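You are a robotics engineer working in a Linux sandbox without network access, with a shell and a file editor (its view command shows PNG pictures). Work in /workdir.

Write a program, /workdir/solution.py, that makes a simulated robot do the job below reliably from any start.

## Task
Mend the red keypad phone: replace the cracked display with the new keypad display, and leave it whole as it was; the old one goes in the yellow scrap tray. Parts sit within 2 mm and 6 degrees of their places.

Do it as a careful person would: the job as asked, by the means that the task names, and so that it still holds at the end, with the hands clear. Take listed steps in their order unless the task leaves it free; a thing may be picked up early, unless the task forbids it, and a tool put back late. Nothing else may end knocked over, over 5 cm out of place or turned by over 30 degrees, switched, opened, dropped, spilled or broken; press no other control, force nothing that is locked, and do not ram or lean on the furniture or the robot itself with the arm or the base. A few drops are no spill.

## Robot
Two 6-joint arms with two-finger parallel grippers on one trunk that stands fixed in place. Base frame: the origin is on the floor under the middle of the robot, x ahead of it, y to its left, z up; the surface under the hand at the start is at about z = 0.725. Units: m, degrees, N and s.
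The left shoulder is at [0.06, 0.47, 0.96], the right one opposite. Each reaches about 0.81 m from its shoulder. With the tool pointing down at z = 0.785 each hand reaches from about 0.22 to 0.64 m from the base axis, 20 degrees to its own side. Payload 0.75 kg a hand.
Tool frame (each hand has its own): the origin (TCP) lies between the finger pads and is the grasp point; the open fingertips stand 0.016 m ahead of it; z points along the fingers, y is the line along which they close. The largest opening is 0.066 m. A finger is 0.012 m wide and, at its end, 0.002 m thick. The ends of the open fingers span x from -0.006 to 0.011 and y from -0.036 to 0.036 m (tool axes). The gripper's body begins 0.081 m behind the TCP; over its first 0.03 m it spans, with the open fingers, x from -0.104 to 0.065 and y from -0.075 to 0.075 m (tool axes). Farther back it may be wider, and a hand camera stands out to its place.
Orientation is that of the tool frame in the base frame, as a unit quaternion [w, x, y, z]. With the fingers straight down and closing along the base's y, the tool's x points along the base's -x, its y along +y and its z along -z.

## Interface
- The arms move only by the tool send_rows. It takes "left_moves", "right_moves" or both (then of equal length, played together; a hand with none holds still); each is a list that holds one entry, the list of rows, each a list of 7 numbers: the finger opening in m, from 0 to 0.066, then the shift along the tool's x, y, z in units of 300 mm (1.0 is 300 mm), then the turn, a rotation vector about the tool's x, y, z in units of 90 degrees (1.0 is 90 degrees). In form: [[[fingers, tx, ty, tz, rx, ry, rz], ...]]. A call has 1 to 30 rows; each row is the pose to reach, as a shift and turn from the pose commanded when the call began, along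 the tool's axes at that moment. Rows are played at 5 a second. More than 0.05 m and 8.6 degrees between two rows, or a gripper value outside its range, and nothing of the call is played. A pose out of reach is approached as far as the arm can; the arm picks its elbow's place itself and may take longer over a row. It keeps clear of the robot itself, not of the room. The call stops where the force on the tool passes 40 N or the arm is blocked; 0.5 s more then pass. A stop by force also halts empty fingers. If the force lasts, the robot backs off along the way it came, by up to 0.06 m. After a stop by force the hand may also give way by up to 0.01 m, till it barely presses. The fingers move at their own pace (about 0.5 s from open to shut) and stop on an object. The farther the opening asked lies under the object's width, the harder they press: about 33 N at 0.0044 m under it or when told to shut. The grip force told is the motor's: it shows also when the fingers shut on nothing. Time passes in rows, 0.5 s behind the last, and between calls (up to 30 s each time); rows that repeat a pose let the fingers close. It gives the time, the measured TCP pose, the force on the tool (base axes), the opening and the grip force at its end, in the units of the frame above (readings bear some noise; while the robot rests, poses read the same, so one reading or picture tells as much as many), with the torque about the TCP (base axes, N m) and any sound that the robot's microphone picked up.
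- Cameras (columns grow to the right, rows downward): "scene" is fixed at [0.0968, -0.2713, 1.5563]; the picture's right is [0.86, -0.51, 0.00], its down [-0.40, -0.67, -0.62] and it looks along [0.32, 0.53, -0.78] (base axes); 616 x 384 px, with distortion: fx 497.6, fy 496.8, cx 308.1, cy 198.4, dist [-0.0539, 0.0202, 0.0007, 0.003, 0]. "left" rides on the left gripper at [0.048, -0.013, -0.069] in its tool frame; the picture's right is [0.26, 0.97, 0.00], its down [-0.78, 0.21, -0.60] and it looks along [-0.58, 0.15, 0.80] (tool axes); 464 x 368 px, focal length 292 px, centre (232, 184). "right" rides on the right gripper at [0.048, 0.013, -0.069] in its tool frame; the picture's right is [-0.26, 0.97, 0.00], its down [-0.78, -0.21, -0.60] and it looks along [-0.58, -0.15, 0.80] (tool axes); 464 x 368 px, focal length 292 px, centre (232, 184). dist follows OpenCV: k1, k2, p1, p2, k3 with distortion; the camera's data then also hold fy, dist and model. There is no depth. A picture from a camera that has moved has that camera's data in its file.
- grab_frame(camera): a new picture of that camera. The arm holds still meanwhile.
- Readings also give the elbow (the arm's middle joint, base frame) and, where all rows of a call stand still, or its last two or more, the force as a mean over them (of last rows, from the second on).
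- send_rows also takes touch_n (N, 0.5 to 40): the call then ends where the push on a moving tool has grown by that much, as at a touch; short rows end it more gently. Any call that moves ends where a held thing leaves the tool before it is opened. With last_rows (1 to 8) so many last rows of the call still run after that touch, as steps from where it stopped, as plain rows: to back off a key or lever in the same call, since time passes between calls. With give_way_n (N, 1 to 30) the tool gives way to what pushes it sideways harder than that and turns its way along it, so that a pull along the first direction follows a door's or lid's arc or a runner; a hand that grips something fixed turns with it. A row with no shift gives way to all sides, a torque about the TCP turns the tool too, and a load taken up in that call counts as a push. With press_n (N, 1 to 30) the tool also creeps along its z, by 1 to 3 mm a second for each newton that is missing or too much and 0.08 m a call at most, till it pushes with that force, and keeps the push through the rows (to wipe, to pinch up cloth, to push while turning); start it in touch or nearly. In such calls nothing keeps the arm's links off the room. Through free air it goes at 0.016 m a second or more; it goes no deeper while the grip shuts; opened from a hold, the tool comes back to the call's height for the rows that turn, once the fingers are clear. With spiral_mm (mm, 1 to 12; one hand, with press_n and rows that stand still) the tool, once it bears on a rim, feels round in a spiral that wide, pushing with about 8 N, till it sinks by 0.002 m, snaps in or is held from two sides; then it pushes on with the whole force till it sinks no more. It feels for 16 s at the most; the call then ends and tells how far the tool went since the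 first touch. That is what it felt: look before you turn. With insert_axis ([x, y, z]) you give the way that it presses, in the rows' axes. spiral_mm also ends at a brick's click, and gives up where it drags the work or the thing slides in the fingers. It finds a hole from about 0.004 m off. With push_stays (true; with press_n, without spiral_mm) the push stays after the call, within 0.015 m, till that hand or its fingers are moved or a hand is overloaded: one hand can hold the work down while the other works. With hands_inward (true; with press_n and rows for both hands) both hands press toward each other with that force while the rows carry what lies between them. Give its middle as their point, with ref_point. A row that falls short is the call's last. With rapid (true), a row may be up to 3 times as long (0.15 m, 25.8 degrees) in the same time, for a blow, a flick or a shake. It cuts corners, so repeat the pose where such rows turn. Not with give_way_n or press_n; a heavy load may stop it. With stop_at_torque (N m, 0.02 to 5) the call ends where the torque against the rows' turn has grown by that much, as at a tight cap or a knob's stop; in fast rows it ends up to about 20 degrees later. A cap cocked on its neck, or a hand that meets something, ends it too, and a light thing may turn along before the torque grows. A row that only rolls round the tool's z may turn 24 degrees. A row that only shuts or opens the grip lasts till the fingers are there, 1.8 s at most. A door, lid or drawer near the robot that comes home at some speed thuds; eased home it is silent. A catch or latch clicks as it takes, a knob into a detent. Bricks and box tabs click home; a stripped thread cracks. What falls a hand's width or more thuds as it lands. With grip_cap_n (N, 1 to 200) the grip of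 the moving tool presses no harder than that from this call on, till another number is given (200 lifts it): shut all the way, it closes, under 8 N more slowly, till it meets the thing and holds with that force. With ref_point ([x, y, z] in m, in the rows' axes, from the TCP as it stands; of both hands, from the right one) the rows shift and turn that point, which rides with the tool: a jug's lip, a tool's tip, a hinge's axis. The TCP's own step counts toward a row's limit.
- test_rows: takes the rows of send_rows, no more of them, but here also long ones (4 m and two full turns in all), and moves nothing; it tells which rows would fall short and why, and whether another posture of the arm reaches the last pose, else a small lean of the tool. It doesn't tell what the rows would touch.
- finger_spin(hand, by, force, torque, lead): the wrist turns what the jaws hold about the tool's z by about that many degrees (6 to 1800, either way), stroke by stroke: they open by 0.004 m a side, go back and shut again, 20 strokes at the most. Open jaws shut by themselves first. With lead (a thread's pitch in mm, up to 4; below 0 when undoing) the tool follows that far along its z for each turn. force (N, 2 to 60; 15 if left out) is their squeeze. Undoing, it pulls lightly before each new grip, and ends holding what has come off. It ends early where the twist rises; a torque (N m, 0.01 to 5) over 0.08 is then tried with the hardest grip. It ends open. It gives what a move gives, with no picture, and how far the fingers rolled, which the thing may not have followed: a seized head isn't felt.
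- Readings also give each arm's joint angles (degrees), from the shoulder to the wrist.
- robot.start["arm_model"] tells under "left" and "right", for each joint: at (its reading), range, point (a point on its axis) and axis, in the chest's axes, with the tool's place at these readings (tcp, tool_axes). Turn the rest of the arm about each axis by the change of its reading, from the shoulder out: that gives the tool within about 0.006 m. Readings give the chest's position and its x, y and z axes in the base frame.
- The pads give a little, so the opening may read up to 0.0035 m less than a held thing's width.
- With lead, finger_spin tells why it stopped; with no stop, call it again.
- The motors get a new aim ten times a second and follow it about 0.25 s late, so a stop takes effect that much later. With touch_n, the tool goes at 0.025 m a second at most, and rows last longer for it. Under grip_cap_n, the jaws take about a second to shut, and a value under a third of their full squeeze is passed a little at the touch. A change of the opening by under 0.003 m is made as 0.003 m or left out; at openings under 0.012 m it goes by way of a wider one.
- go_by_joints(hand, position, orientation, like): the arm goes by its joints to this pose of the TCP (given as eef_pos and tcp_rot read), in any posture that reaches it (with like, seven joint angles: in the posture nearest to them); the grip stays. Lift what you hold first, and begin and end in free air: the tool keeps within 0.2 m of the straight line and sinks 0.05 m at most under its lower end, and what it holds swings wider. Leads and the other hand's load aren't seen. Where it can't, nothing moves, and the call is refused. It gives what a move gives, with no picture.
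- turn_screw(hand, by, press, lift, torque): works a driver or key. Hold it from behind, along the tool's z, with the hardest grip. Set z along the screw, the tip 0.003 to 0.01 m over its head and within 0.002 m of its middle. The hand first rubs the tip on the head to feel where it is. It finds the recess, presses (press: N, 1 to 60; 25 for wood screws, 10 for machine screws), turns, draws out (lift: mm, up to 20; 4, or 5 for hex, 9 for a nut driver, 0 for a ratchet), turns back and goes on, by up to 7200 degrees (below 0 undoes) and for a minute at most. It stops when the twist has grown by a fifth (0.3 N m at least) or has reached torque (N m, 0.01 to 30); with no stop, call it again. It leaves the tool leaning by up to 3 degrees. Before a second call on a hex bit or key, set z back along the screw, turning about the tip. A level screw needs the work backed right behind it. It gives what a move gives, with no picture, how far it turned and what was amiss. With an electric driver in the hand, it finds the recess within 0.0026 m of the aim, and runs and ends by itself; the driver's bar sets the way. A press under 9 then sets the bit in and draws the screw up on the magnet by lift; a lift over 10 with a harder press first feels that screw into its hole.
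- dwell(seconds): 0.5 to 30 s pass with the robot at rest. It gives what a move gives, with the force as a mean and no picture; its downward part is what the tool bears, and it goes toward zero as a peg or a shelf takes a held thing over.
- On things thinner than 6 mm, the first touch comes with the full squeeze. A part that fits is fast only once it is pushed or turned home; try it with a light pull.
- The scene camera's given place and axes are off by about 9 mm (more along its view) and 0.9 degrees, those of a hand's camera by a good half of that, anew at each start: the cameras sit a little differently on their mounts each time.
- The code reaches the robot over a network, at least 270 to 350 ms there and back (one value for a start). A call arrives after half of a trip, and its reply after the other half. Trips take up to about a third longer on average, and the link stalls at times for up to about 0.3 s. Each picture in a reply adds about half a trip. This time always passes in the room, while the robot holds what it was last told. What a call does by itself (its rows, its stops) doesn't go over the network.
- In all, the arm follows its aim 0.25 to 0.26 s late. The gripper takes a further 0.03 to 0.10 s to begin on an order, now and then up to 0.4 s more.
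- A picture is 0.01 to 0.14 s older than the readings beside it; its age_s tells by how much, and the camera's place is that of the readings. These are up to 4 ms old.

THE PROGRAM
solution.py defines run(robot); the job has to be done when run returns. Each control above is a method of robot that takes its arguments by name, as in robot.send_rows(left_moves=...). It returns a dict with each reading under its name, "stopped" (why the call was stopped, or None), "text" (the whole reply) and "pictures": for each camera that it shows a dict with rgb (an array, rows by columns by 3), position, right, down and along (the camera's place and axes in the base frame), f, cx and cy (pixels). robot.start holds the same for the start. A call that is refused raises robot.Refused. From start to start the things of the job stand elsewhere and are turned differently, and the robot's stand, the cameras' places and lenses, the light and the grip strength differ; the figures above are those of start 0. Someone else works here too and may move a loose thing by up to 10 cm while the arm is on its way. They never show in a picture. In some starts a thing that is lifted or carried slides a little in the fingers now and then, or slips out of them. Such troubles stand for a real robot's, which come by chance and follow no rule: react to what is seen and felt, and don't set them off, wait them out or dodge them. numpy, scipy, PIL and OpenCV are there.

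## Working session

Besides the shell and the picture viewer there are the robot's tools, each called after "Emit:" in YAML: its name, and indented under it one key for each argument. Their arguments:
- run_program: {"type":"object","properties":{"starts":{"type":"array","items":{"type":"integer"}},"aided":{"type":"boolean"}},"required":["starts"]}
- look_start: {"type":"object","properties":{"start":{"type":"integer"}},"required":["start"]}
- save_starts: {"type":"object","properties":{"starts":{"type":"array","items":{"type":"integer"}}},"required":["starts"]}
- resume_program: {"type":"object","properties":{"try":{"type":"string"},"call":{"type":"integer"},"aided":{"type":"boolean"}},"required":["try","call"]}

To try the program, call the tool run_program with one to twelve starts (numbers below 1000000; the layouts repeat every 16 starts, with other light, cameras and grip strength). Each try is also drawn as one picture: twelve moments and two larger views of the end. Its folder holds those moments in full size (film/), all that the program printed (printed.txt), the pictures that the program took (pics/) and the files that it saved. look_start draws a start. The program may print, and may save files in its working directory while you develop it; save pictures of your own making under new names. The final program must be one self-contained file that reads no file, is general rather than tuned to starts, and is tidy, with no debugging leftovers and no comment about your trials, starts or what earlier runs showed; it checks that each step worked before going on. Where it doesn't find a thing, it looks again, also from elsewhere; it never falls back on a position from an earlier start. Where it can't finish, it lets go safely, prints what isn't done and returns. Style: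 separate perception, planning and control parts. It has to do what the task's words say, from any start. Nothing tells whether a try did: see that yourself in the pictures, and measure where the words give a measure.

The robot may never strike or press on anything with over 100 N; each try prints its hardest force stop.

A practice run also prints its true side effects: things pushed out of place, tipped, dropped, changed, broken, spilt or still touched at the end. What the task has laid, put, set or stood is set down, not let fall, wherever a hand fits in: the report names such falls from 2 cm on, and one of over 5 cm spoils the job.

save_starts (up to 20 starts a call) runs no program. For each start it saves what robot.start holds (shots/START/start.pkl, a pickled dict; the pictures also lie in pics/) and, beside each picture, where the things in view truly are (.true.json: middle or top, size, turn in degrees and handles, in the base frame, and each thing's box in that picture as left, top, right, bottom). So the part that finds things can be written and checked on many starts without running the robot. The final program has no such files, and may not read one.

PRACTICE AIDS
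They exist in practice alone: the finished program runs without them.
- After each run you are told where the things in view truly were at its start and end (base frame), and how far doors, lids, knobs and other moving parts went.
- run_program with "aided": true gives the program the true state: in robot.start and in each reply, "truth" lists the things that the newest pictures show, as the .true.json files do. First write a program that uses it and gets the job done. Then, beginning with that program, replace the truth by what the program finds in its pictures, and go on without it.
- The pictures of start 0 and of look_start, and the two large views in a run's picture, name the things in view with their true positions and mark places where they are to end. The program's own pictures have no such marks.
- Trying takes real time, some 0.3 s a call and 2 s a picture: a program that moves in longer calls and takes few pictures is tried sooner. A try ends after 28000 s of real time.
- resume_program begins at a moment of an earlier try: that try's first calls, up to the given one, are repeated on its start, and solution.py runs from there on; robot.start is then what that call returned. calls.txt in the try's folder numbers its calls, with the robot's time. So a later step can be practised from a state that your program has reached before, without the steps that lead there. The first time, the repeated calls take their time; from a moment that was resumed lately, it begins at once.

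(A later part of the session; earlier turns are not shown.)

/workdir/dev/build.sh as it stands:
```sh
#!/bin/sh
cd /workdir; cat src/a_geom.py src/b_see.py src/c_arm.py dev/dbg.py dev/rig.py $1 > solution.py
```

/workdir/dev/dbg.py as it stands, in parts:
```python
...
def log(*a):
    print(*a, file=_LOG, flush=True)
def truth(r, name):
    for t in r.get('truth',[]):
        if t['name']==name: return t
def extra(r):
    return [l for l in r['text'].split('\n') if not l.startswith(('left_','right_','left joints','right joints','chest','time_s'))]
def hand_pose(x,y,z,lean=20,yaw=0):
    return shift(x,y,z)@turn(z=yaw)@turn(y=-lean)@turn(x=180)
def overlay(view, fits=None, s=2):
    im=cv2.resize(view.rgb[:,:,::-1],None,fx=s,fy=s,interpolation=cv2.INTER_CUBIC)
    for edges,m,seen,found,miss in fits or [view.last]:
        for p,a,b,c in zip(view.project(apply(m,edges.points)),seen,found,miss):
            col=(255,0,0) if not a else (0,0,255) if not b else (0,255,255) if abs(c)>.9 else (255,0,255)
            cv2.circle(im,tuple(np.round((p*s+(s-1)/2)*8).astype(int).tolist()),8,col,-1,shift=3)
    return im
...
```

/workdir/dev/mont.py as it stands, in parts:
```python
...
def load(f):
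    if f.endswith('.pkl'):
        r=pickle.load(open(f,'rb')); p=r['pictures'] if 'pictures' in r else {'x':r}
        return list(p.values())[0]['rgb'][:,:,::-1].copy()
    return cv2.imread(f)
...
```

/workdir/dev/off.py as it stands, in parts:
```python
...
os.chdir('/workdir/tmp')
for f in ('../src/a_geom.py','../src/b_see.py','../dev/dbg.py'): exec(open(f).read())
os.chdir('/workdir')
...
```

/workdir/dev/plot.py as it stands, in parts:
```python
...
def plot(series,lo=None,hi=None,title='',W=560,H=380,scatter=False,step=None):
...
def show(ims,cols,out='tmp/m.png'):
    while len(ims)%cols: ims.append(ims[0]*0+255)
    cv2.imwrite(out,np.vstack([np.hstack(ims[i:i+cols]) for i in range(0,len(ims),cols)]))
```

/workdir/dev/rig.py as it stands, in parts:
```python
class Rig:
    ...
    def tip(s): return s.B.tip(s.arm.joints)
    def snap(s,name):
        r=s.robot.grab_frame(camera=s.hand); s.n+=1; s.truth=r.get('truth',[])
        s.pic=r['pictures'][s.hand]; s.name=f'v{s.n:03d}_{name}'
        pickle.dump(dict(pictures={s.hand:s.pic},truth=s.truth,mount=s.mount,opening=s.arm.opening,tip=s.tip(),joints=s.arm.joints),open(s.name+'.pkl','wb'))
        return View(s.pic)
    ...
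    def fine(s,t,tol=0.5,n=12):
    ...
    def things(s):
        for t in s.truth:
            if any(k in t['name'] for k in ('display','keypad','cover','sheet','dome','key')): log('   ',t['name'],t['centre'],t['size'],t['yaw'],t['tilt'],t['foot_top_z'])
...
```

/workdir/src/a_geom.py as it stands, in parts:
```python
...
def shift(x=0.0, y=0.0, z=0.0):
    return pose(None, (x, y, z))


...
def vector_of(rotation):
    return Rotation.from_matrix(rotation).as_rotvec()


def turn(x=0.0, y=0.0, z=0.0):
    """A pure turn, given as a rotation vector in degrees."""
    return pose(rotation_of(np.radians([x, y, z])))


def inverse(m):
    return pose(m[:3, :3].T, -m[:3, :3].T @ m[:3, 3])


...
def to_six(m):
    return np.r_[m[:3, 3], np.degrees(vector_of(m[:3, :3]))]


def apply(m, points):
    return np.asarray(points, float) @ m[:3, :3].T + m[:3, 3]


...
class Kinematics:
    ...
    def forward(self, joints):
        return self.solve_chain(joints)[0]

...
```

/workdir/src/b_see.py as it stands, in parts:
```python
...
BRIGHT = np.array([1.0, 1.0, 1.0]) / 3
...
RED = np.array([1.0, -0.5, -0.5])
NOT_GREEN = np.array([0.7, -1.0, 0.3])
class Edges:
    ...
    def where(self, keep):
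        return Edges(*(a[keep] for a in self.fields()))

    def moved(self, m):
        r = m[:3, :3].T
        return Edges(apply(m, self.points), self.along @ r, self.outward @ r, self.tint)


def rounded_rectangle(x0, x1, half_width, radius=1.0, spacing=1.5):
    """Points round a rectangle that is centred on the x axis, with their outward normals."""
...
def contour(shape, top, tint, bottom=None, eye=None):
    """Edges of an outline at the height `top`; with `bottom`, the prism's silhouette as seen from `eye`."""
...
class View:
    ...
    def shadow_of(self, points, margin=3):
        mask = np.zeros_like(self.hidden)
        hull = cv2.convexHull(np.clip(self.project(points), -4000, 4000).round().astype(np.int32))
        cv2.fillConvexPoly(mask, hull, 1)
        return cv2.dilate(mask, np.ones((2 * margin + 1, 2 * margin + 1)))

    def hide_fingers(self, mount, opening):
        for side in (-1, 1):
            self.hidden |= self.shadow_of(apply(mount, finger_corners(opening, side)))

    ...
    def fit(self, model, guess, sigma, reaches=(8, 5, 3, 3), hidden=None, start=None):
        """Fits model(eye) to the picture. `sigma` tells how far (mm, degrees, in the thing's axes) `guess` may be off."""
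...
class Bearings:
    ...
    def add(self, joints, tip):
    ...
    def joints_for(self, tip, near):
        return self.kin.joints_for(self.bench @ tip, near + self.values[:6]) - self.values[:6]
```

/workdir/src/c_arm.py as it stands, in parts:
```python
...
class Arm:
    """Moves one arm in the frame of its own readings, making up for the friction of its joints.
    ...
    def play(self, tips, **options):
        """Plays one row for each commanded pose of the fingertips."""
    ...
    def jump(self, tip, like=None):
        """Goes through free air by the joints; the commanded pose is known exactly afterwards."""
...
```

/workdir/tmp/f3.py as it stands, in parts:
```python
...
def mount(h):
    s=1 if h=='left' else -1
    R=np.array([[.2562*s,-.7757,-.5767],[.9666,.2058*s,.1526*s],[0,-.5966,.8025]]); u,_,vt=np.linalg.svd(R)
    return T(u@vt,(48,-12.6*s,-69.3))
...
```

View /workdir/tmp/m.png

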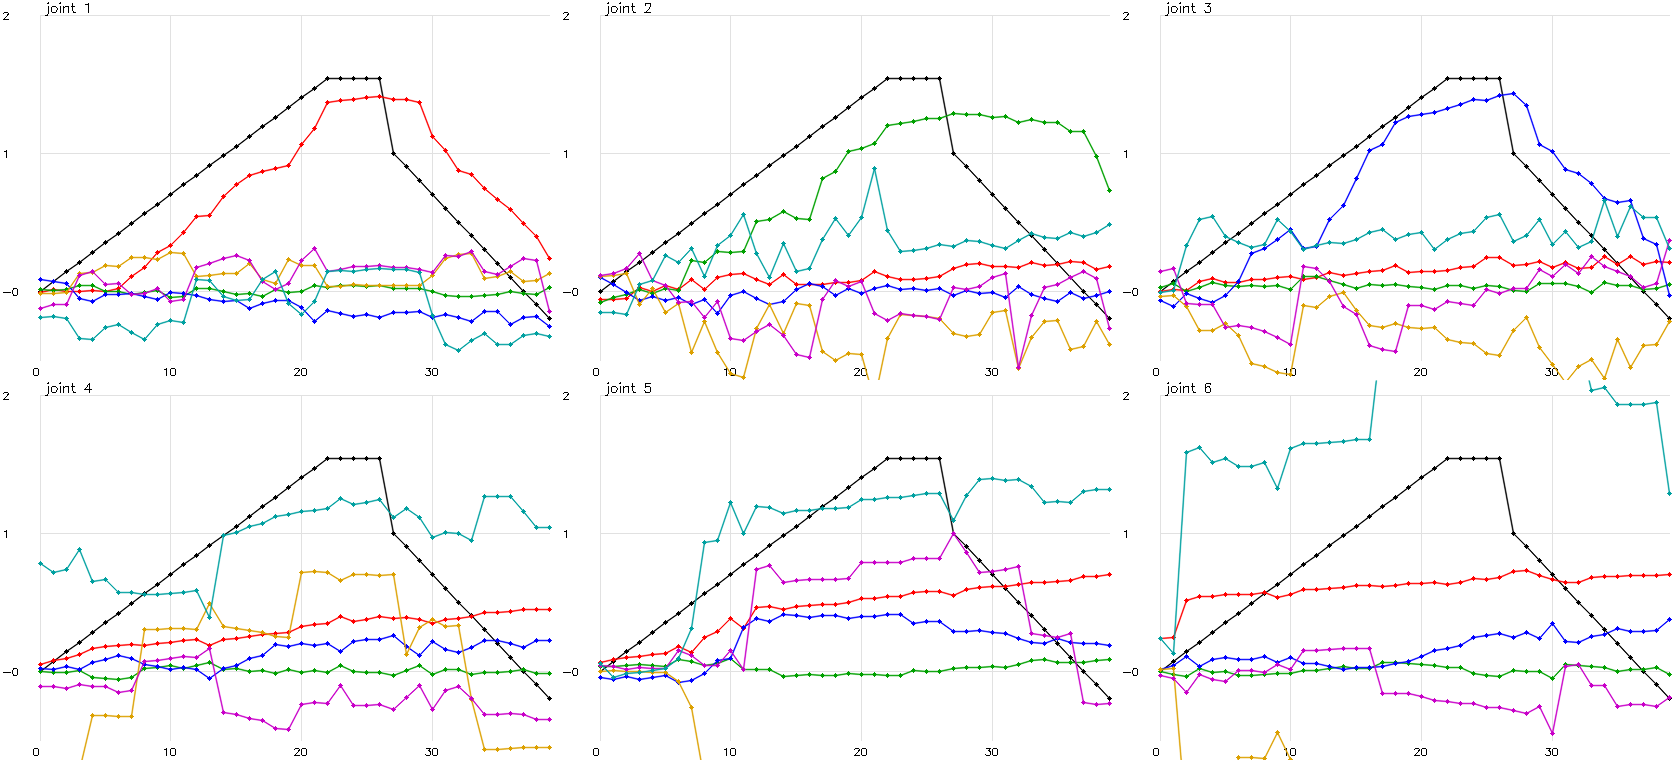

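```bash
cd /workdir && cat > dev/e15.py <<'E'
def run(robot):
    c = np.array(truth(robot.start,'phone vice')['centre'])*1000
    A = Arm(robot,'left')
    t = hand_pose(c[0]+20,c[1],840,12)
    q = A.kin.joints_for(t, np.array([45,20,80,-20,50,-130.]))
    A.jump(t, q)
    log({k:v for k,v in A.reply.items() if k.startswith('left')})
    s=np.array([1,1,-1,1,1,1.])*2
    P=A.kin.forward(q+s); M=A.kin.forward(q-s); out={}
    def test(tag,f,n=8):
        o=[]; t0=A.reply['time_s']
        for i in range(n):
            f(); o.append((A.joints-q-s,to_six(inverse(P)@A.tip)))
        o=np.array(o); out[tag]=o
        log(tag,(A.reply['time_s']-t0)/n,'joint mean',o[:,0].mean(0),'sd',o[:,0].std(0),'cart sd',o[:,1].std(0))
    mid=A.kin.forward(q)
    test('jump',lambda:(A.jump(M),A.jump(P)))
    test('rows',lambda:A.play([mid,M,M,mid,P,P]))
    test('rows long',lambda:A.play([mid,M,M,mid]+[P]*8))
    test('rows slow',lambda:A.play([mid,M,M]+[A.kin.forward(q+s*a) for a in np.linspace(0,1,12)]))
    test('2calls',lambda:(A.play([mid,M]),A.play([mid,P])))
    test('jump',lambda:(A.jump(M),A.jump(P)),3)
    pickle.dump(out,open('out.pkl','wb'))
E
dev/build.sh dev/e15.py
```

```text
(no output)
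```

Emit:
run_program:
  starts: [3]
  aided: true

```text
start 3: the program ran to its end; ended at 119 s after 63 calls; force stops 0; side effects: none; picture: runs/018_start3/film.png
truly, at the start (base frame, m): new keypad display middle [0.367, 0.075, 0.738], turned -90.0 degrees; grey keypad middle [0.342, 0.17, 0.763], turned -90.0 degrees; keypad phone body middle [0.37, 0.17, 0.753], turned -90.0 degrees; steel display bezel middle [0.391, 0.17, 0.76], turned -90.0 degrees; red front cover middle [0.37, 0.17, 0.76], turned -90.0 degrees; cracked display middle [0.391, 0.17, 0.758], turned -90.0 degrees; scrap top [0.345, -0.014, 0.733], turned -102.0 degrees; yellow scrap tray middle [0.345, -0.014, 0.74], turned -102.0 degrees; phone vice middle [0.37, 0.17, 0.742], turned -90.0 degrees; green repair mat middle [0.37, 0.17, 0.73], turned -90.0 degrees; spare battery middle [0.55, 0.265, 0.727], turned -84.0 degrees; charger switch middle [0.525, -0.15, 0.747], turned to -12.0 degrees (shut -12.0, open 12.0); red screwdriver middle [0.57, 0.013, 0.732], turned -86.0 degrees; stand rest middle [0.653, 0.592, 0.764], turned to 0.0 degrees (shut -15.0, open 30.0); battery charger middle [0.57, -0.12, 0.737], turned -90.0 degrees; spare battery middle [0.562, 0.18, 0.727], turned -93.0 degrees
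truly, at the end (base frame, m): new keypad display middle [0.367, 0.075, 0.738], turned -90.0 degrees; grey keypad middle [0.342, 0.17, 0.763], turned -90.0 degrees; keypad phone body middle [0.37, 0.17, 0.753], turned -90.0 degrees; red front cover middle [0.37, 0.17, 0.76], turned -90.0 degrees; cracked display middle [0.391, 0.17, 0.758], turned -90.0 degrees; scrap top [0.345, -0.014, 0.733], turned -102.0 degrees; phone vice middle [0.37, 0.17, 0.742], turned -90.0 degrees; green repair mat middle [0.37, 0.17, 0.73], turned -90.0 degrees; yellow scrap tray middle [0.345, -0.014, 0.74], turned -102.0 degrees; spare battery middle [0.562, 0.18, 0.727], turned -93.0 degrees; spare battery middle [0.55, 0.265, 0.727], turned -84.0 degrees; spare battery middle [0.574, 0.095, 0.727], turned -88.0 degrees; red screwdriver middle [0.57, 0.013, 0.732], turned -86.0 degrees; yellow cleaning sponge middle [0.665, 0.215, 0.733]; charger switch middle [0.525, -0.15, 0.747], turned to -12.0 degrees (shut -12.0, open 12.0); battery charger middle [0.57, -0.12, 0.737], turned -90.0 degrees
truly, parts that move: charger switch turns from -12 (shut) to 12 (open) degrees: -12 at the start, -12 to -12 on the way, -12 at the end; stand rest turns from -15 (shut) to 30 (open) degrees: 0 at the start, 0 to 0 on the way, 0 at the end
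```

```bash
cd /workdir && cut -c1-600 runs/018_start3/log.txt; python3 -c "
import pickle,numpy as np
np.set_printoptions(precision=2,suppress=True,linewidth=150)
o=pickle.load(open('runs/018_start3/out.pkl','rb'))
for k in ('jump','rows','rows slow'): print(k); print(o[k].reshape(-1,12))"
```

```text
{'left_eef_pos': [0.3834, 0.172, 0.8519], 'left_tcp_rot': [-0.003, 0.995, 0.009, 0.1], 'left_ft_force': [0.4, -1.5, 1.1], 'left_moment': [0.02, 0.06, 0.04], 'left_opening': 0.0659, 'left_grip_force': 0.2, 'left_joint angles': [46.6, 21.4, 0.0, 103.1, -11.6, 48.4, -125.3], 'left_elbow': [0.1741, 0.35, 1.2169]}
jump 2.175 joint mean [-0.14  0.26  1.03 -0.19 -0.2  -0.36] sd [0.07 0.07 0.13 0.11 0.21 0.15] cart sd [0.24 0.28 0.17 0.13 0.1  0.08]
rows 2.0125 joint mean [-0.26  0.35  0.95 -0.12 -0.1  -0.26] sd [0.16 0.09 0.1  0.09 0.17 0.17] cart sd [0.55 0.81 0.85 0.09 0.08 0.08]
rows long 3.2124999999999995 joint mean [-0.19  0.35  0.95 -0.07 -0.06 -0.31] sd [0.06 0.11 0.2  0.08 0.18 0.12] cart sd [0.52 0.44 0.32 0.08 0.07 0.07]
rows slow 3.8125 joint mean [-0.36  0.3   0.98 -0.13 -0.18 -0.34] sd [0.04 0.11 0.16 0.13 0.22 0.14] cart sd [0.25 0.32 0.39 0.16 0.09 0.17]
2calls 2.4375 joint mean [-0.18  0.44  0.88 -0.22 -0.11 -0.12] sd [0.09 0.07 0.13 0.18 0.21 0.23] cart sd [0.27 0.71 0.45 0.17 0.09 0.13]
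jump 2.200000000000003 joint mean [-0.12  0.27  1.02 -0.22 -0.14 -0.35] sd [0.03 0.03 0.01 0.06 0.05 0.14] cart sd [0.08 0.18 0.21 0.01 0.05 0.16]
jump
[[-0.14  0.3   1.03 -0.17 -0.16 -0.51 -4.46 -6.28  6.35  0.96 -0.66  0.66]
 [-0.08  0.29  1.01 -0.3  -0.19 -0.38 -4.31 -5.97  6.16  0.96 -0.54  0.66]
 [-0.13  0.23  1.02 -0.18 -0.06 -0.17 -4.48 -6.41  5.84  0.99 -0.66  0.32]]
rows
[[-0.47  0.57  0.94 -0.15 -0.21 -0.49 -2.97 -7.89  8.34  1.11 -0.77  0.33]
 [-0.42  0.29  1.18 -0.01 -0.5  -0.51 -3.36 -7.21  7.15  0.76 -0.66  0.3 ]
 [-0.18  0.33  0.86 -0.05  0.06 -0.2  -4.23 -6.21  6.    1.   -0.77  0.2 ]
 [-0.02  0.34  0.86 -0.18  0.   -0.06 -4.71 -5.41  5.9   0.99 -0.66  0.32]
 [-0.34  0.38  0.85 -0.04  0.   -0.35 -3.38 -6.89  6.45  1.   -0.77  0.2 ]
 [-0.12  0.3   0.9  -0.3  -0.07 -0.08 -3.85 -5.99  5.83  0.99 -0.54  0.32]
 [-0.14  0.24  0.95 -0.17  0.01 -0.08 -4.23 -6.31  5.58  1.   -0.66  0.2 ]
 [-0.41  0.33  1.02 -0.06 -0.12 -0.28 -3.43 -7.7   6.85  1.01 -0.77  0.09]]
rows slow
[[-0.36  0.15  1.17 -0.11 -0.42 -0.52 -3.15 -7.    6.06  0.75 -0.54  0.41]
 [-0.36  0.22  0.98  0.13 -0.14 -0.23 -3.58 -6.65  5.8   0.79 -0.77 -0.04]
 [-0.44  0.19  1.24 -0.12 -0.55 -0.58 -2.94 -7.49  6.7   0.75 -0.54  0.41]
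 [-0.37  0.38  0.89 -0.24 -0.02 -0.37 -2.86 -7.5   6.62  1.11 -0.65  0.33]
 [-0.39  0.48  0.77 -0.13  0.08 -0.11 -2.95 -7.32  6.93  1.14 -0.77 -0.02]
 [-0.29  0.44  0.79 -0.25  0.03 -0.29 -3.07 -6.8   6.59  1.11 -0.65  0.33]
 [-0.35  0.26  1.08 -0.01 -0.37 -0.35 -3.47 -6.73  6.52  0.77 -0.66  0.18]
 [-0.3   0.26  0.94 -0.28 -0.1  -0.27 -2.92 -6.97  5.89  0.99 -0.54  0.32]]
```

```bash
cd /workdir
cat > src/b_parts.py <<'E'


GREEN = np.array([-0.5, 1.0, -0.5])


def rectangle(x0, x1, half_width, z, tint, y=0.0, sides=(0, 1, 2, 3), inset=1.5):
    """Edges of a level rectangle; its sides are numbered left, near, right, far."""
    points, normals = rounded_rectangle(x0, x1, half_width, inset, 1.2)
    side = np.round(np.arctan2(normals[:, 1], normals[:, 0]) / (np.pi / 2) - 1) % 4
    return contour((points + (0, y), normals), z, tint).where(np.isin(side, sides))


def block(x0, x1, half_width, z0, z1):
    return np.array([(x, y, z) for x in (x0, x1) for y in (-half_width, half_width) for z in (z0, z1)], float)


class Part:
    """A part of the phone. Its frame lies under its middle; `edges` are given as it sits in the phone."""

    def __init__(self, name, middle, bottom, size, edges):
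        self.name, self.size = name, np.array(size, float)
        self.seat = shift(middle, 0.0, bottom)
        self.marks = edges.moved(inverse(self.seat))
        self.corners = block(-size[0] / 2, size[0] / 2, size[1] / 2, 0.0, size[2])

    def edges(self, eye):
        return self.marks


DISPLAY = Part("display", 24.0, 26.9, (46, 36, 5.1),
               rectangle(4.6, 44.5, 15.8, 32.1, BRIGHT) + rectangle(-4.0, 0.5, 7.0, 29.35, RED, sides=(0, 1, 2), inset=0.8))
BEZEL = Part("bezel", 24.0, 29.0, (51.6, 41.6, 3.65),
             rectangle(-1.75, 49.8, 20.8, 32.65, NOT_GREEN) + rectangle(4.0, 45.0, 16.0, 32.65, -NOT_GREEN))
KEYS = Part("keypad and key board", -29.5, 26.9, (43, 38, 9.1),
            rectangle(-19.75, -9.14, 5.05, 36.0, RED, -10.7) + rectangle(-19.75, -9.14, 5.05, 36.0, GREEN, 10.7)
            + rectangle(-46.3, -22.0, 15.7, 36.2, BRIGHT, sides=(0, 1, 2)))
COVER = Part("cover", 0.0, 27.0, (111.8, 48, 8.2),
             contour(rounded_rectangle(-55.8, 55.8, 23.9, 7.2), 35.2, RED)
             + rectangle(3.7, 45.1, 16.4, 35.2, -RED, inset=2.0) + rectangle(-47.3, -7.6, 16.9, 35.2, -RED, inset=2.0))
ON_VICE = np.vstack([block(-56, 56, 24, 20, 35), block(-70, 70, 16, 12, 26)])
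E
sed -i 's#src/b_see.py src/c_arm.py#src/b_see.py src/b_parts.py src/c_arm.py#' dev/build.sh
sed -i "s#'../src/b_see.py',#'../src/b_see.py','../src/b_parts.py',#" dev/off.py
cat >> dev/rig.py <<'E'
    def see(s,part,name='',use=True,held=True,guess=None):
        v=s.snap(name); v.hide_fingers(s.mount,s.arm.opening); pred=s.tip()
        g=s.mount@s.grasp if held else s.mount@inverse(pred)@(part.seat if guess is None else guess)
        p=v.fit(part.edges,g,(2,2,2,3,3,2),(8,5,3,3)); f1=v.last
        hid=v.shadow_of(apply(p.pose,part.corners))|v.shadow_of(apply(s.mount@inverse(pred),ON_VICE))
        m=v.fit(vice_edges,s.mount@inverse(pred),(2,2,2,.5,.5,.5),(6,4,3,3),hidden=hid); t=inverse(m.pose)@s.mount
        cv2.imwrite(s.name+'.jpg',overlay(v,[f1,v.last]))
        if use and m.seen>40 and m.share>.6: s.B.add(s.arm.joints,t)
        if held: s.grasp=inverse(s.mount)@p.pose
        s.off=to_six(inverse(part.seat)@inverse(m.pose)@p.pose)
        log(s.name,'off',s.off,'grasp',to_six(inverse(s.grasp)@turn(x=180)) if held else '','dpred',t[:3,3]-pred[:3,3],'%.2f %d / %.2f %d'%(m.share,m.seen,p.share,p.seen),'F',s.arm.force)
        return s.off
    def at(s,part,x=0,y=0,z=0,rx=0,ry=0,rz=0):
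        return part.seat@shift(x,y,z)@turn(rx,ry,rz)@inverse(s.grasp)
E
cat > dev/e16.py <<'E'
def run(robot):
    R=Rig(robot,'left',load='/workdir/runs/017_start3/newover.state'); A=R.arm; R.n=300; P=DISPLAY
    R.grasp=inverse(hand_pose(0,-95,10.3,12))@shift(0,-95,7)
    R.see(P); R.fine(R.at(P,z=8),1); R.see(P)
    for (x,y) in ((0,1.2),(1.2,0),(0,0)):
        R.fine(R.at(P,x,y,3),.4); R.see(P,'hover')
        try:
            A.jump(A.command); log('jump ok',extra(A.reply),A.reply['time_s'])
        except robot.Refused as e: log('refused',e)
        base=A.command
        for d in (5,8,11,15):
            A.play([shift(z=-d)@base]*2); R.see(P,'press%d'%d,use=False)
        A.play([shift(z=8)@base]*2); R.see(P,'up')
E
dev/build.sh dev/e16.py
```

```text
(no output)
```

Emit:
resume_program:
  try: "017_start3"
  call: 239
  aided: true

```text
start 3: the program ran to its end; ended at 389 s after 71 calls; force stops 0; side effects: kp display is still touched; picture: runs/019_start3/film.png
truly, at the start (base frame, m): new keypad display middle [0.367, 0.075, 0.738], turned -90.0 degrees; grey keypad middle [0.342, 0.17, 0.763], turned -90.0 degrees; keypad phone body middle [0.37, 0.17, 0.753], turned -90.0 degrees; steel display bezel middle [0.391, 0.17, 0.76], turned -90.0 degrees; red front cover middle [0.37, 0.17, 0.76], turned -90.0 degrees; cracked display middle [0.391, 0.17, 0.758], turned -90.0 degrees; scrap top [0.345, -0.014, 0.733], turned -102.0 degrees; yellow scrap tray middle [0.345, -0.014, 0.74], turned -102.0 degrees; phone vice middle [0.37, 0.17, 0.742], turned -90.0 degrees; green repair mat middle [0.37, 0.17, 0.73], turned -90.0 degrees; spare battery middle [0.55, 0.265, 0.727], turned -84.0 degrees; charger switch middle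 [0.525, -0.15, 0.747], turned to -12.0 degrees (shut -12.0, open 12.0); red screwdriver middle [0.57, 0.013, 0.732], turned -86.0 degrees; stand rest middle [0.653, 0.592, 0.764], turned to 0.0 degrees (shut -15.0, open 30.0); battery charger middle [0.57, -0.12, 0.737], turned -90.0 degrees; spare battery middle [0.562, 0.18, 0.727], turned -93.0 degrees
truly, at the end (base frame, m): new keypad display middle [0.389, 0.173, 0.762], turned -90.0 degrees; white key board middle [0.421, 0.269, 0.739], turned -90.0 degrees; grey keypad middle [0.421, 0.269, 0.743], turned -89.0 degrees; keypad phone body middle [0.37, 0.17, 0.753], turned -90.0 degrees; steel display bezel middle [0.315, 0.269, 0.731], turned -90.0 degrees; red front cover middle [0.416, 0.355, 0.733], turned -90.0 degrees; cracked display middle [0.347, -0.015, 0.735], turned -90.0 degrees; phone vice middle [0.37, 0.17, 0.742], turned -90.0 degrees; green repair mat middle [0.37, 0.17, 0.73], turned -90.0 degrees; spare battery middle [0.562, 0.18, 0.727], turned -93.0 degrees; spare battery middle [0.55, 0.265, 0.727], turned -84.0 degrees; yellow scrap tray middle [0.345, -0.014, 0.74], turned -102.0 degrees; spare battery middle [0.574, 0.095, 0.727], turned -88.0 degrees; red screwdriver middle [0.57, 0.013, 0.732], turned -86.0 degrees; yellow cleaning sponge middle [0.665, 0.215, 0.733]; battery charger middle [0.57, -0.12, 0.737], turned -90.0 degrees
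truly, parts that move: charger switch turns from -12 (shut) to 12 (open) degrees: -12 at the start, -12 to -12 on the way, -12 at the end; stand rest turns from -15 (shut) to 30 (open) degrees: 0 at the start, 0 to 0 on the way, 0 at the end
```

```bash
cd /workdir && cut -c1-220 runs/019_start3/log.txt
```

```text
v301_ off [ 1.44 -2.   21.95  0.94  0.19 -0.12] grasp [ -0.03   0.04   2.09  -1.11 -12.33  -0.01] dpred [-0.14 -0.37 -0.03] 1.00 80 / 1.00 110 F [ 1.9 -1.7 -0.5]
fine 1 [-0.92 -0.7  -0.19]
v302_ off [ 1.38  0.82  8.45  0.32 -0.2  -0.25] grasp [ -0.05   0.03   2.04  -1.37 -12.23   0.03] dpred [0.44 0.09 0.2 ] 1.00 72 / 1.00 109 F [ 1.2 -0.8 -0.5]
fine 11 [-0.    0.19 -0.01]
v303_hover off [-0.29  1.09  3.18  0.01  0.22  0.94] grasp [ -0.05   0.02   2.02  -1.5  -12.21   0.05] dpred [-0.29  0.07  0.14] 1.00 71 / 1.00 109 F [ 0.5 -0.6  0.6]
jump ok [] 329.9
v304_press5 off [ 1.49 -0.6   3.68 -0.34 -0.24  0.77] grasp [ -0.05   0.02   2.01  -1.5  -12.15   0.04] dpred [ 0.23  0.12 -0.17] 1.00 70 / 1.00 109 F [ 0.  -0.4  1.7]
v305_press8 off [ 1.44 -0.49  1.33 -0.3  -0.26  0.89] grasp [ -0.05   0.02   2.01  -1.5  -12.15   0.05] dpred [ 0.26 -0.1  -0.33] 1.00 69 / 1.00 109 F [-0.2  0.8  1.6]
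v306_press11 off [ 1.36 -0.53  1.17 -0.26 -0.45  0.91] grasp [ -0.05   0.01   2.    -1.53 -12.12   0.06] dpred [-0.16 -0.01 -0.23] 1.00 69 / 1.00 109 F [-4.1  3.6  7.9]
v307_press15 off [ 1.56 -0.59  1.04 -0.52 -0.58  0.77] grasp [  0.    -0.02   1.92  -1.27 -12.1    0.22] dpred [-0.21  0.3   0.36] 1.00 70 / 1.00 108 F [-7.3  5.5 17.5]
v308_up off [-1.96  2.24  7.76  0.16  0.45  1.  ] grasp [  0.01   0.03   1.93  -1.2  -12.14   0.23] dpred [-0.4   0.25 -0.23] 1.00 69 / 1.00 108 F [ 0.5 -2.  -1.7]
fine 9 [ 0.14 -0.37  0.19]
v309_hover off [ 1.2   0.4   2.74 -0.25  0.08  0.41] grasp [  0.01   0.04   1.94  -1.17 -12.15   0.22] dpred [ 0.14  0.05 -0.07] 1.00 69 / 1.00 108 F [ 1.2 -1.5 -0.9]
jump ok [] 352.6
v310_press5 off [ 2.03 -0.73  2.92 -0.48 -0.11  0.32] grasp [  0.01   0.04   1.93  -1.18 -12.19   0.22] dpred [0.03 0.03 0.19] 1.00 71 / 1.00 108 F [-0.7  0.2  1.1]
v311_press8 off [ 3.02 -1.49  1.64 -0.65 -0.31  0.08] grasp [  0.01   0.03   1.93  -1.19 -12.17   0.23] dpred [ 0.08 -0.05 -0.06] 1.00 70 / 1.00 108 F [-0.7  1.4  2. ]
v312_press11 off [ 3.29 -1.6   1.59 -0.74 -0.48  0.1 ] grasp [  0.01   0.02   1.93  -1.2  -12.11   0.22] dpred [-0.   -0.05  0.09] 1.00 70 / 1.00 108 F [-3.2  3.5  9.3]
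v313_press15 off [ 4.03 -2.55  1.56 -0.84 -0.77  0.14] grasp [  0.02  -0.     1.9   -1.24 -12.26   0.24] dpred [-0.14 -0.13  0.52] 1.00 72 / 1.00 108 F [-4.8  3.8 15.6]
v314_up off [-1.09  2.31  4.74  0.33  0.84  0.5 ] grasp [  0.02   0.03   1.9   -1.19 -12.36   0.23] dpred [-0.57  0.25 -0.09] 1.00 70 / 1.00 108 F [ 0.8 -1.4 -1.8]
fine 11 [-0.39 -1.15 -0.87]
v315_hover off [ 0.82  1.06  4.02  0.31 -0.03  0.2 ] grasp [  0.02   0.03   1.91  -1.23 -12.29   0.24] dpred [ 0.43 -0.1   0.15] 1.00 69 / 1.00 108 F [-0.3 -0.7 -1.1]
jump ok [] 380.0
v316_press5 off [ 1.55 -0.2   2.85 -0.16 -0.3   0.17] grasp [  0.02   0.04   1.91  -1.18 -12.31   0.22] dpred [ 0.04 -0.02  0.08] 1.00 71 / 1.00 108 F [-1.8  0.7  1.3]
v317_press8 off [ 2.5  -1.08  1.49 -0.28 -0.58  0.22] grasp [  0.02   0.03   1.9   -1.22 -12.28   0.23] dpred [0.05 0.08 0.01] 1.00 69 / 1.00 108 F [-0.7  0.3  1.9]
v318_press11 off [ 2.62 -1.1   1.48 -0.26 -0.59  0.16] grasp [  0.02   0.01   1.88  -1.23 -12.35   0.23] dpred [-0.09  0.13  0.07] 1.00 70 / 1.00 108 F [-3.3  2.2  8.9]
v319_press15 off [ 3.27 -1.04  1.32 -0.47 -0.94 -0.08] grasp [  0.07  -0.01   1.82  -1.08 -12.32   0.36] dpred [-0.21  0.1   0.24] 1.00 71 / 1.00 108 F [-5.1  4.2 15.1]
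v320_up off [-2.31  3.63  4.37  0.71  0.72  0.31] grasp [  0.07   0.04   1.83  -1.05 -12.38   0.37] dpred [-0.14 -0.18  0.22] 1.00 68 / 1.00 109 F [ 0.7 -0.4 -2.4]
```

```bash
cd /workdir
cat > dev/e17.py <<'E'
def run(robot):
    c = np.array(truth(robot.start,'phone vice')['centre'])*1000
    A = Arm(robot,'left')
    t = hand_pose(c[0]+20,c[1],800,12)
    q = A.kin.joints_for(t, np.array([45,20,80,-20,50,-130.]))
    A.jump(t, q)
    out=[]
    def go(tag,d):
        A.jump(A.kin.forward(q+d),q); out.append((tag,d,A.joints-q,np.array(A.reply['left_joint angles'])[A.kin.moving]-q,A.tip.copy(),A.reply['time_s']))
    go('z',np.zeros(6))
    s=np.array([1,1,-1,1,1,1.])
    for v in list(np.arange(0,1.51,0.075))+[1.5]*6+list(np.arange(1.4,-.5,-0.1)): go('all',s*v)
    for j in (0,1,2):
        for v in list(np.arange(0,1.21,0.1))+[1.2]*2+list(np.arange(1.05,-0.1,-0.15)): go('j%d'%j,np.eye(6)[j]*s*v)
    pickle.dump((q,out),open('out.pkl','wb'))
E
dev/build.sh dev/e17.py; cat > tmp/j1.py <<'E'
import pickle
exec(open('dev/plot.py').read())
q,o=pickle.load(open('runs/020_start3/out.pkl','rb'))
ims=[]; s=np.array([1,1,-1,1,1,1.])
d=[x for x in o if x[0]=='all']
for j in range(6):
    ims.append(plot([[x[1][j]*s[j] for x in d],[x[2][j]*s[j] for x in d],[x[3][j]*s[j] for x in d]],-1.2,2.2,'all: joint %d'%(j+1)))
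for j in range(3):
    d=[x for x in o if x[0]=='j%d'%j]
    ims.append(plot([[x[1][j]*s[j] for x in d]]+[[(x[3][k]-d[0][3][k])*s[k] for x in d] for k in range(6)],-.5,1.5,'joint %d told'%(j+1)))
show(ims,3)
E
```

```text
(no output)
```

Emit:
run_program:
  starts: [3]
  aided: true

```text
start 3: the program ran to its end; ended at 120 s after 117 calls; force stops 0; side effects: none; picture: runs/020_start3/film.png
truly, at the start (base frame, m): new keypad display middle [0.367, 0.075, 0.738], turned -90.0 degrees; grey keypad middle [0.342, 0.17, 0.763], turned -90.0 degrees; keypad phone body middle [0.37, 0.17, 0.753], turned -90.0 degrees; steel display bezel middle [0.391, 0.17, 0.76], turned -90.0 degrees; red front cover middle [0.37, 0.17, 0.76], turned -90.0 degrees; cracked display middle [0.391, 0.17, 0.758], turned -90.0 degrees; scrap top [0.345, -0.014, 0.733], turned -102.0 degrees; yellow scrap tray middle [0.345, -0.014, 0.74], turned -102.0 degrees; phone vice middle [0.37, 0.17, 0.742], turned -90.0 degrees; green repair mat middle [0.37, 0.17, 0.73], turned -90.0 degrees; spare battery middle [0.55, 0.265, 0.727], turned -84.0 degrees; charger switch middle [0.525, -0.15, 0.747], turned to -12.0 degrees (shut -12.0, open 12.0); red screwdriver middle [0.57, 0.013, 0.732], turned -86.0 degrees; stand rest middle [0.653, 0.592, 0.764], turned to 0.0 degrees (shut -15.0, open 30.0); battery charger middle [0.57, -0.12, 0.737], turned -90.0 degrees; spare battery middle [0.562, 0.18, 0.727], turned -93.0 degrees
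truly, at the end (base frame, m): new keypad display middle [0.367, 0.075, 0.738], turned -90.0 degrees; grey keypad middle [0.342, 0.17, 0.763], turned -90.0 degrees; keypad phone body middle [0.37, 0.17, 0.753], turned -90.0 degrees; red front cover middle [0.37, 0.17, 0.76], turned -90.0 degrees; cracked display middle [0.391, 0.17, 0.758], turned -90.0 degrees; scrap top [0.345, -0.014, 0.733], turned -102.0 degrees; phone vice middle [0.37, 0.17, 0.742], turned -90.0 degrees; green repair mat middle [0.37, 0.17, 0.73], turned -90.0 degrees; spare battery middle [0.562, 0.18, 0.727], turned -93.0 degrees; spare battery middle [0.55, 0.265, 0.727], turned -84.0 degrees; yellow scrap tray middle [0.345, -0.014, 0.74], turned -102.0 degrees; spare battery middle [0.574, 0.095, 0.727], turned -88.0 degrees; red screwdriver middle [0.57, 0.013, 0.732], turned -86.0 degrees; yellow cleaning sponge middle [0.665, 0.215, 0.733]; battery charger middle [0.57, -0.12, 0.737], turned -90.0 degrees; charger switch middle [0.525, -0.15, 0.747], turned to -12.0 degrees (shut -12.0, open 12.0)
truly, parts that move: charger switch turns from -12 (shut) to 12 (open) degrees: -12 at the start, -12 to -12 on the way, -12 at the end; stand rest turns from -15 (shut) to 30 (open) degrees: 0 at the start, 0 to 0 on the way, 0 at the end
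```

```bash
cd /workdir && python3 tmp/j1.py
```

```text
(no output)
```

View /workdir/tmp/m.png

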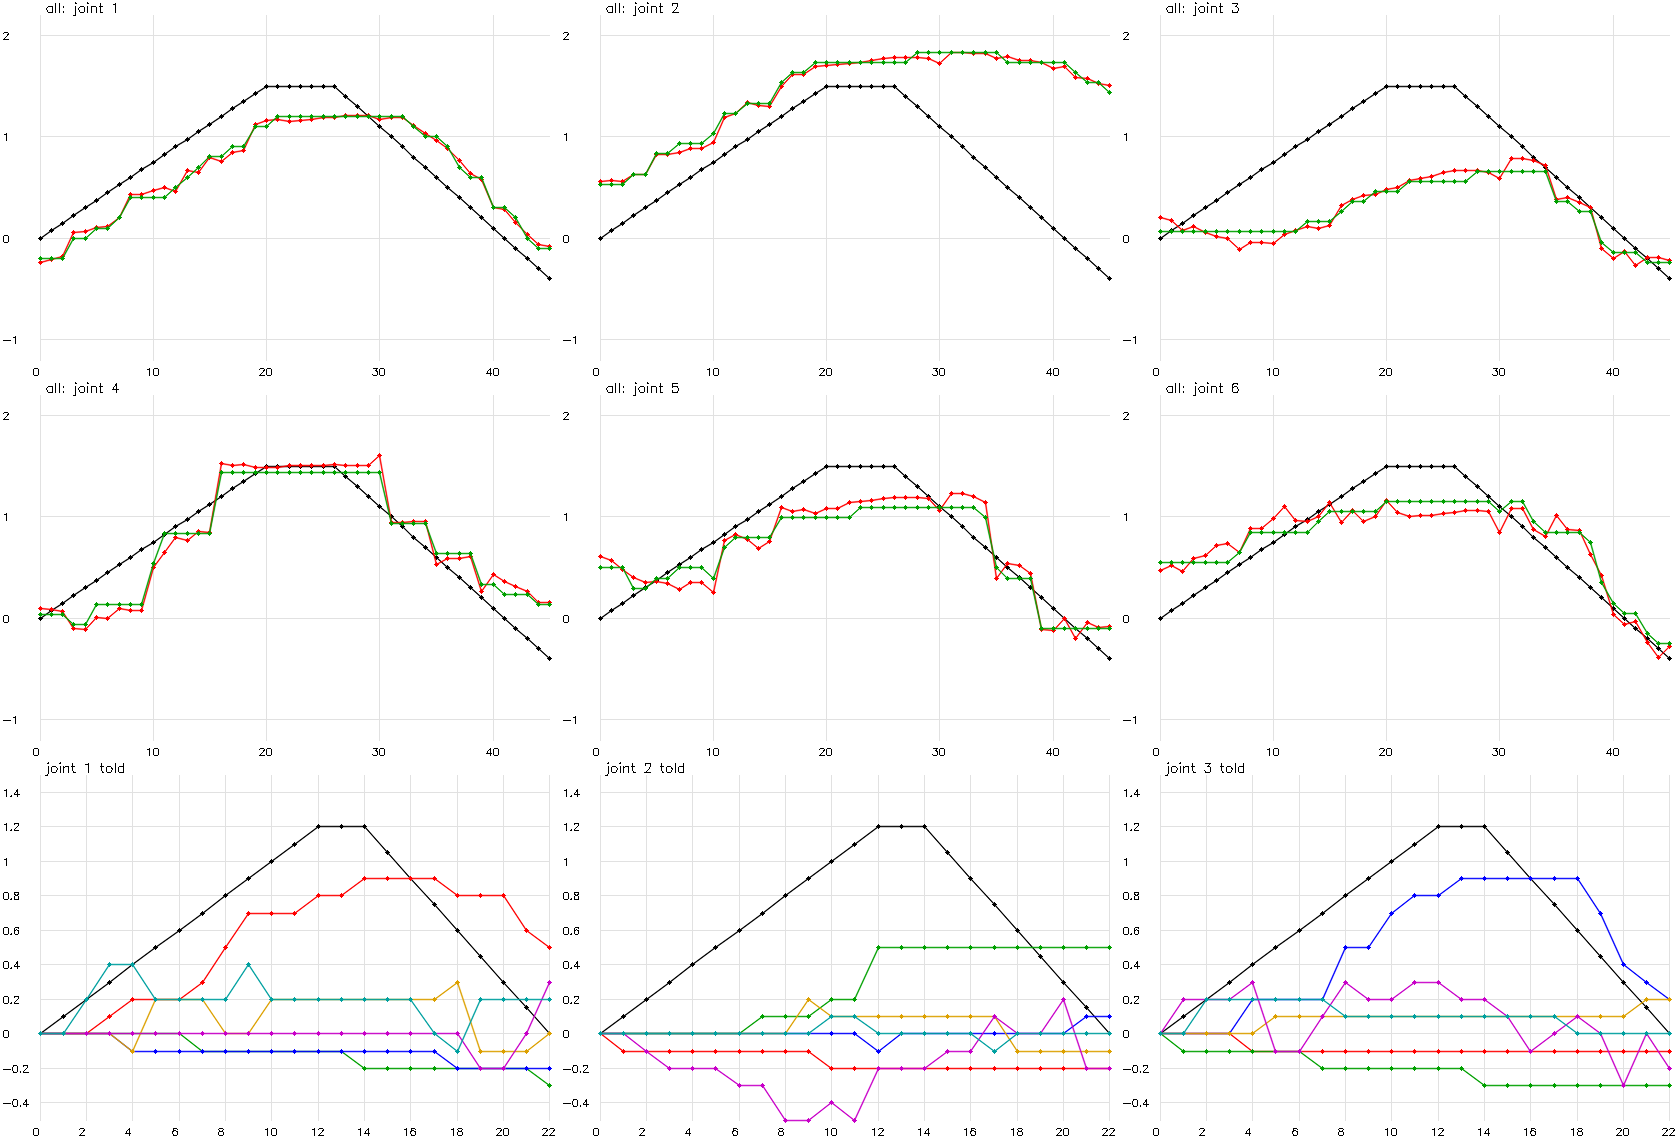

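```bash
cd /workdir
cat >> dev/rig.py <<'E'
    def approach(s,t,n=4,tol=.3,back=10):
        """repeated descents onto t, each with all joints loaded"""
        A=s.arm; goal=s.B.joints_for(t,A.joints); up=s.B.joints_for(shift(z=back)@t,goal)-goal
        sense=-np.sign(up); away=-sense*np.maximum(np.abs(up),1.2)
        cmd=goal-A.sag+sense*A.slack
        for i in range(n):
            A.jump(A.kin.forward(cmd+away-2*sense*A.slack),goal); A.jump(A.kin.forward(cmd),goal)
            now=s.tip(); e=t[:3,3]-now[:3,3]; a=np.degrees(vector_of(t[:3,:3]@now[:3,:3].T))
            log('   approach',e,a)
            if np.abs(e[:2]).max()<tol and abs(e[2])<2*tol and np.abs(a).max()<.5: break
            cmd=cmd+(1 if i==0 else .6)*(goal-A.joints)
E
cat > dev/e18.py <<'E'
def run(robot):
    R=Rig(robot,'left',load='/workdir/runs/017_start3/newover.state'); A=R.arm; R.n=300; P=DISPLAY
    R.grasp=inverse(hand_pose(0,-95,10.3,12))@shift(0,-95,7)
    R.see(P); R.go(R.at(P,z=8)); R.see(P)
    for (x,y) in ((0,0),(0,1.),(1.,0),(-1,-1),(1.5,-.7)):
        R.approach(R.at(P,x,y,3)); R.see(P,'hover')
        t0=A.reply['time_s']; down=inverse(R.tip())[:3,:3]@(0,0,-1.)
        A.play([A.command]*2,press_n=8,spiral_mm=3,insert_axis=down.tolist()); log(A.reply['time_s']-t0,extra(A.reply))
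        R.see(P,'spiral',use=False)
        A.play([shift(z=12)@A.command,shift(z=24)@A.command])
E
dev/build.sh dev/e18.py
```

```text
(no output)
```

Emit:
resume_program:
  try: "017_start3"
  call: 239
  aided: true

```text
start 3: the program ran to its end; ended at 441 s after 51 calls; force stops 0; side effects: kp display is still touched; picture: runs/021_start3/film.png
truly, at the start (base frame, m): new keypad display middle [0.367, 0.075, 0.738], turned -90.0 degrees; grey keypad middle [0.342, 0.17, 0.763], turned -90.0 degrees; keypad phone body middle [0.37, 0.17, 0.753], turned -90.0 degrees; steel display bezel middle [0.391, 0.17, 0.76], turned -90.0 degrees; red front cover middle [0.37, 0.17, 0.76], turned -90.0 degrees; cracked display middle [0.391, 0.17, 0.758], turned -90.0 degrees; scrap top [0.345, -0.014, 0.733], turned -102.0 degrees; yellow scrap tray middle [0.345, -0.014, 0.74], turned -102.0 degrees; phone vice middle [0.37, 0.17, 0.742], turned -90.0 degrees; green repair mat middle [0.37, 0.17, 0.73], turned -90.0 degrees; spare battery middle [0.55, 0.265, 0.727], turned -84.0 degrees; charger switch middle [0.525, -0.15, 0.747], turned to -12.0 degrees (shut -12.0, open 12.0); red screwdriver middle [0.57, 0.013, 0.732], turned -86.0 degrees; stand rest middle [0.653, 0.592, 0.764], turned to 0.0 degrees (shut -15.0, open 30.0); battery charger middle [0.57, -0.12, 0.737], turned -90.0 degrees; spare battery middle [0.562, 0.18, 0.727], turned -93.0 degrees
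truly, at the end (base frame, m): new keypad display middle [0.387, 0.176, 0.769], turned -90.0 degrees; white key board middle [0.421, 0.269, 0.739], turned -90.0 degrees; grey keypad middle [0.421, 0.27, 0.743], turned -89.0 degrees; keypad phone body middle [0.371, 0.17, 0.753], turned -90.0 degrees; steel display bezel middle [0.315, 0.269, 0.731], turned -90.0 degrees; red front cover middle [0.417, 0.356, 0.733], turned -90.0 degrees; cracked display middle [0.347, -0.015, 0.735], turned -90.0 degrees; phone vice middle [0.371, 0.17, 0.742], turned -90.0 degrees; green repair mat middle [0.371, 0.17, 0.73], turned -90.0 degrees; spare battery middle [0.562, 0.18, 0.727], turned -93.0 degrees; spare battery middle [0.55, 0.265, 0.727], turned -84.0 degrees; yellow scrap tray middle [0.345, -0.014, 0.74], turned -102.0 degrees; spare battery middle [0.574, 0.095, 0.727], turned -88.0 degrees; red screwdriver middle [0.57, 0.013, 0.732], turned -86.0 degrees; yellow cleaning sponge middle [0.665, 0.215, 0.733]; battery charger middle [0.57, -0.12, 0.737], turned -90.0 degrees
truly, parts that move: charger switch turns from -12 (shut) to 12 (open) degrees: -12 at the start, -12 to -12 on the way, -12 at the end; stand rest turns from -15 (shut) to 30 (open) degrees: 0 at the start, 0 to 0 on the way, 0 at the end; heat knob turns from 0 (shut) to 120 (open) degrees: 0 at the start, 0 to 0 on the way, 0 at the end
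```

```bash
cd /workdir && cut -c1-300 runs/021_start3/log.txt
```

```text
v301_ off [ 1.42 -2.01 21.94  0.95  0.19 -0.11] grasp [ -0.03   0.04   2.1   -1.1  -12.33  -0.02] dpred [-0.17 -0.39 -0.03] 1.00 80 / 1.00 110 F [ 1.9 -1.7 -0.5]
v302_ off [ 0.52 -0.04  8.74  0.23  0.01  0.03] grasp [ -0.05   0.03   2.03  -1.42 -12.26   0.02] dpred [-0.12  0.27 -0.19] 1.00 74 / 1.00 109 F [-0.1  0.  -1.2]
   approach [ 1.32 -0.19 -0.04] [-0.09 -0.22 -0.24]
   approach [ 0.01 -0.28  0.24] [-0.03  0.25  0.1 ]
v303_hover off [-0.09  0.71  2.13  0.1  -0.3  -0.06] grasp [ -0.05   0.03   2.02  -1.46 -12.17   0.02] dpred [-0.1   0.43 -0.64] 1.00 69 / 1.00 109 F [0.7 0.2 1.8]
18.0 ['the left tool went since the first touch: [0.0005, 0.0, 0.0]']
v304_spiral off [0.53 0.3  1.15 0.07 0.17 0.55] grasp [ -0.02   0.03   1.92  -1.62 -13.1   -0.01] dpred [ 0.43 -0.52  1.18] 1.00 70 / 1.00 110 F [0.4 0.3 5.7]
   approach [ 0.72 -0.26 -0.06] [-0.14 -0.24 -0.1 ]
   approach [ 0.58 -0.14  0.23] [0.03 0.25 0.25]
   approach [0.3  0.45 0.34] [-0.05  0.    0.02]
   approach [-0.42 -0.84  0.05] [-0.01 -0.13 -0.31]
v305_hover off [0.29 2.12 2.71 0.03 0.21 0.37] grasp [ -0.02   0.02   1.94  -1.6  -13.16  -0.01] dpred [-0.12  0.27 -0.22] 1.00 68 / 1.00 109 F [ 0.3 -0.3  1. ]
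17.900000000000034 ['the left tool went since the first touch: [0.0001, -0.0003, -0.0008]']
v306_spiral off [ 0.03  2.2   1.27  1.27  0.24 -0.22] grasp [  0.06  -0.03   1.53  -2.56 -13.49  -0.04] dpred [ 0.25 -0.59  1.39] 1.00 67 / 1.00 110 F [-3.7  3.1 10.3]
   approach [ 1.32 -0.64  0.35] [-0.14  0.07  0.03]
   approach [-0.02  0.02 -0.26] [ 0.16 -0.32 -0.26]
v307_hover off [ 1.3  -0.38  4.26 -0.03  0.21  0.3 ] grasp [  0.05  -0.03   1.5   -2.69 -13.46  -0.02] dpred [ 0.28 -0.35  0.96] 1.00 73 / 1.00 110 F [ 0.6 -1.3  1.3]
17.899999999999977 ['the left tool went since the first touch: [0.0005, 0.0, -0.0002]']
v308_spiral off [ 1.42 -0.54  1.83 -0.14 -0.53  0.87] grasp [  0.05  -0.03   1.51  -2.71 -13.49   0.01] dpred [-0.15 -0.47  0.48] 1.00 70 / 1.00 110 F [-0.8 -0.2  6.5]
   approach [ 1.23 -0.75  0.25] [-0.27  0.05 -0.21]
   approach [-0.28 -0.25  0.13] [0.06 0.03 0.18]
v309_hover off [-0.89 -1.21  2.84 -0.06 -0.01 -0.24] grasp [  0.05  -0.03   1.5   -2.68 -13.52  -0.  ] dpred [-0.17 -0.45 -0.04] 1.00 71 / 1.00 110 F [1.  0.  1.3]
18.100000000000023 ['the left tool went since the first touch: [0.0004, -0.0001, 0.0]']
v310_spiral off [-0.76 -0.97  1.79  0.32  0.62 -0.34] grasp [  0.07  -0.03   1.5   -2.69 -13.74   0.01] dpred [-0.06  0.29  0.33] 1.00 69 / 1.00 110 F [1.5 2.  5. ]
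   approach [ 0.92 -0.86  0.23] [-0.15 -0.22  0.  ]
   approach [-0.15  0.44  0.18] [-0.17  0.27 -0.14]
   approach [0.85 0.05 0.47] [ 0.2  -0.23 -0.07]
   approach [-0.83 -0.16 -0.58] [-0.04  0.13 -0.12]
v311_hover off [ 1.9  -0.    3.65 -0.02 -0.12  0.15] grasp [  0.06  -0.03   1.51  -2.65 -13.72   0.01] dpred [-0.44  0.54  0.08] 1.00 70 / 1.00 110 F [ 0.7 -0.4  1.6]
17.900000000000034 ['the left tool went since the first touch: [0.0005, 0.0, 0.0001]']
v312_spiral off [ 1.93  0.12  2.12 -0.2  -0.4   0.12] grasp [  0.07  -0.03   1.5   -2.67 -13.68   0.03] dpred [ 0.26 -0.04  0.26] 1.00 71 / 1.00 110 F [-1.2  0.1  6.7]
```

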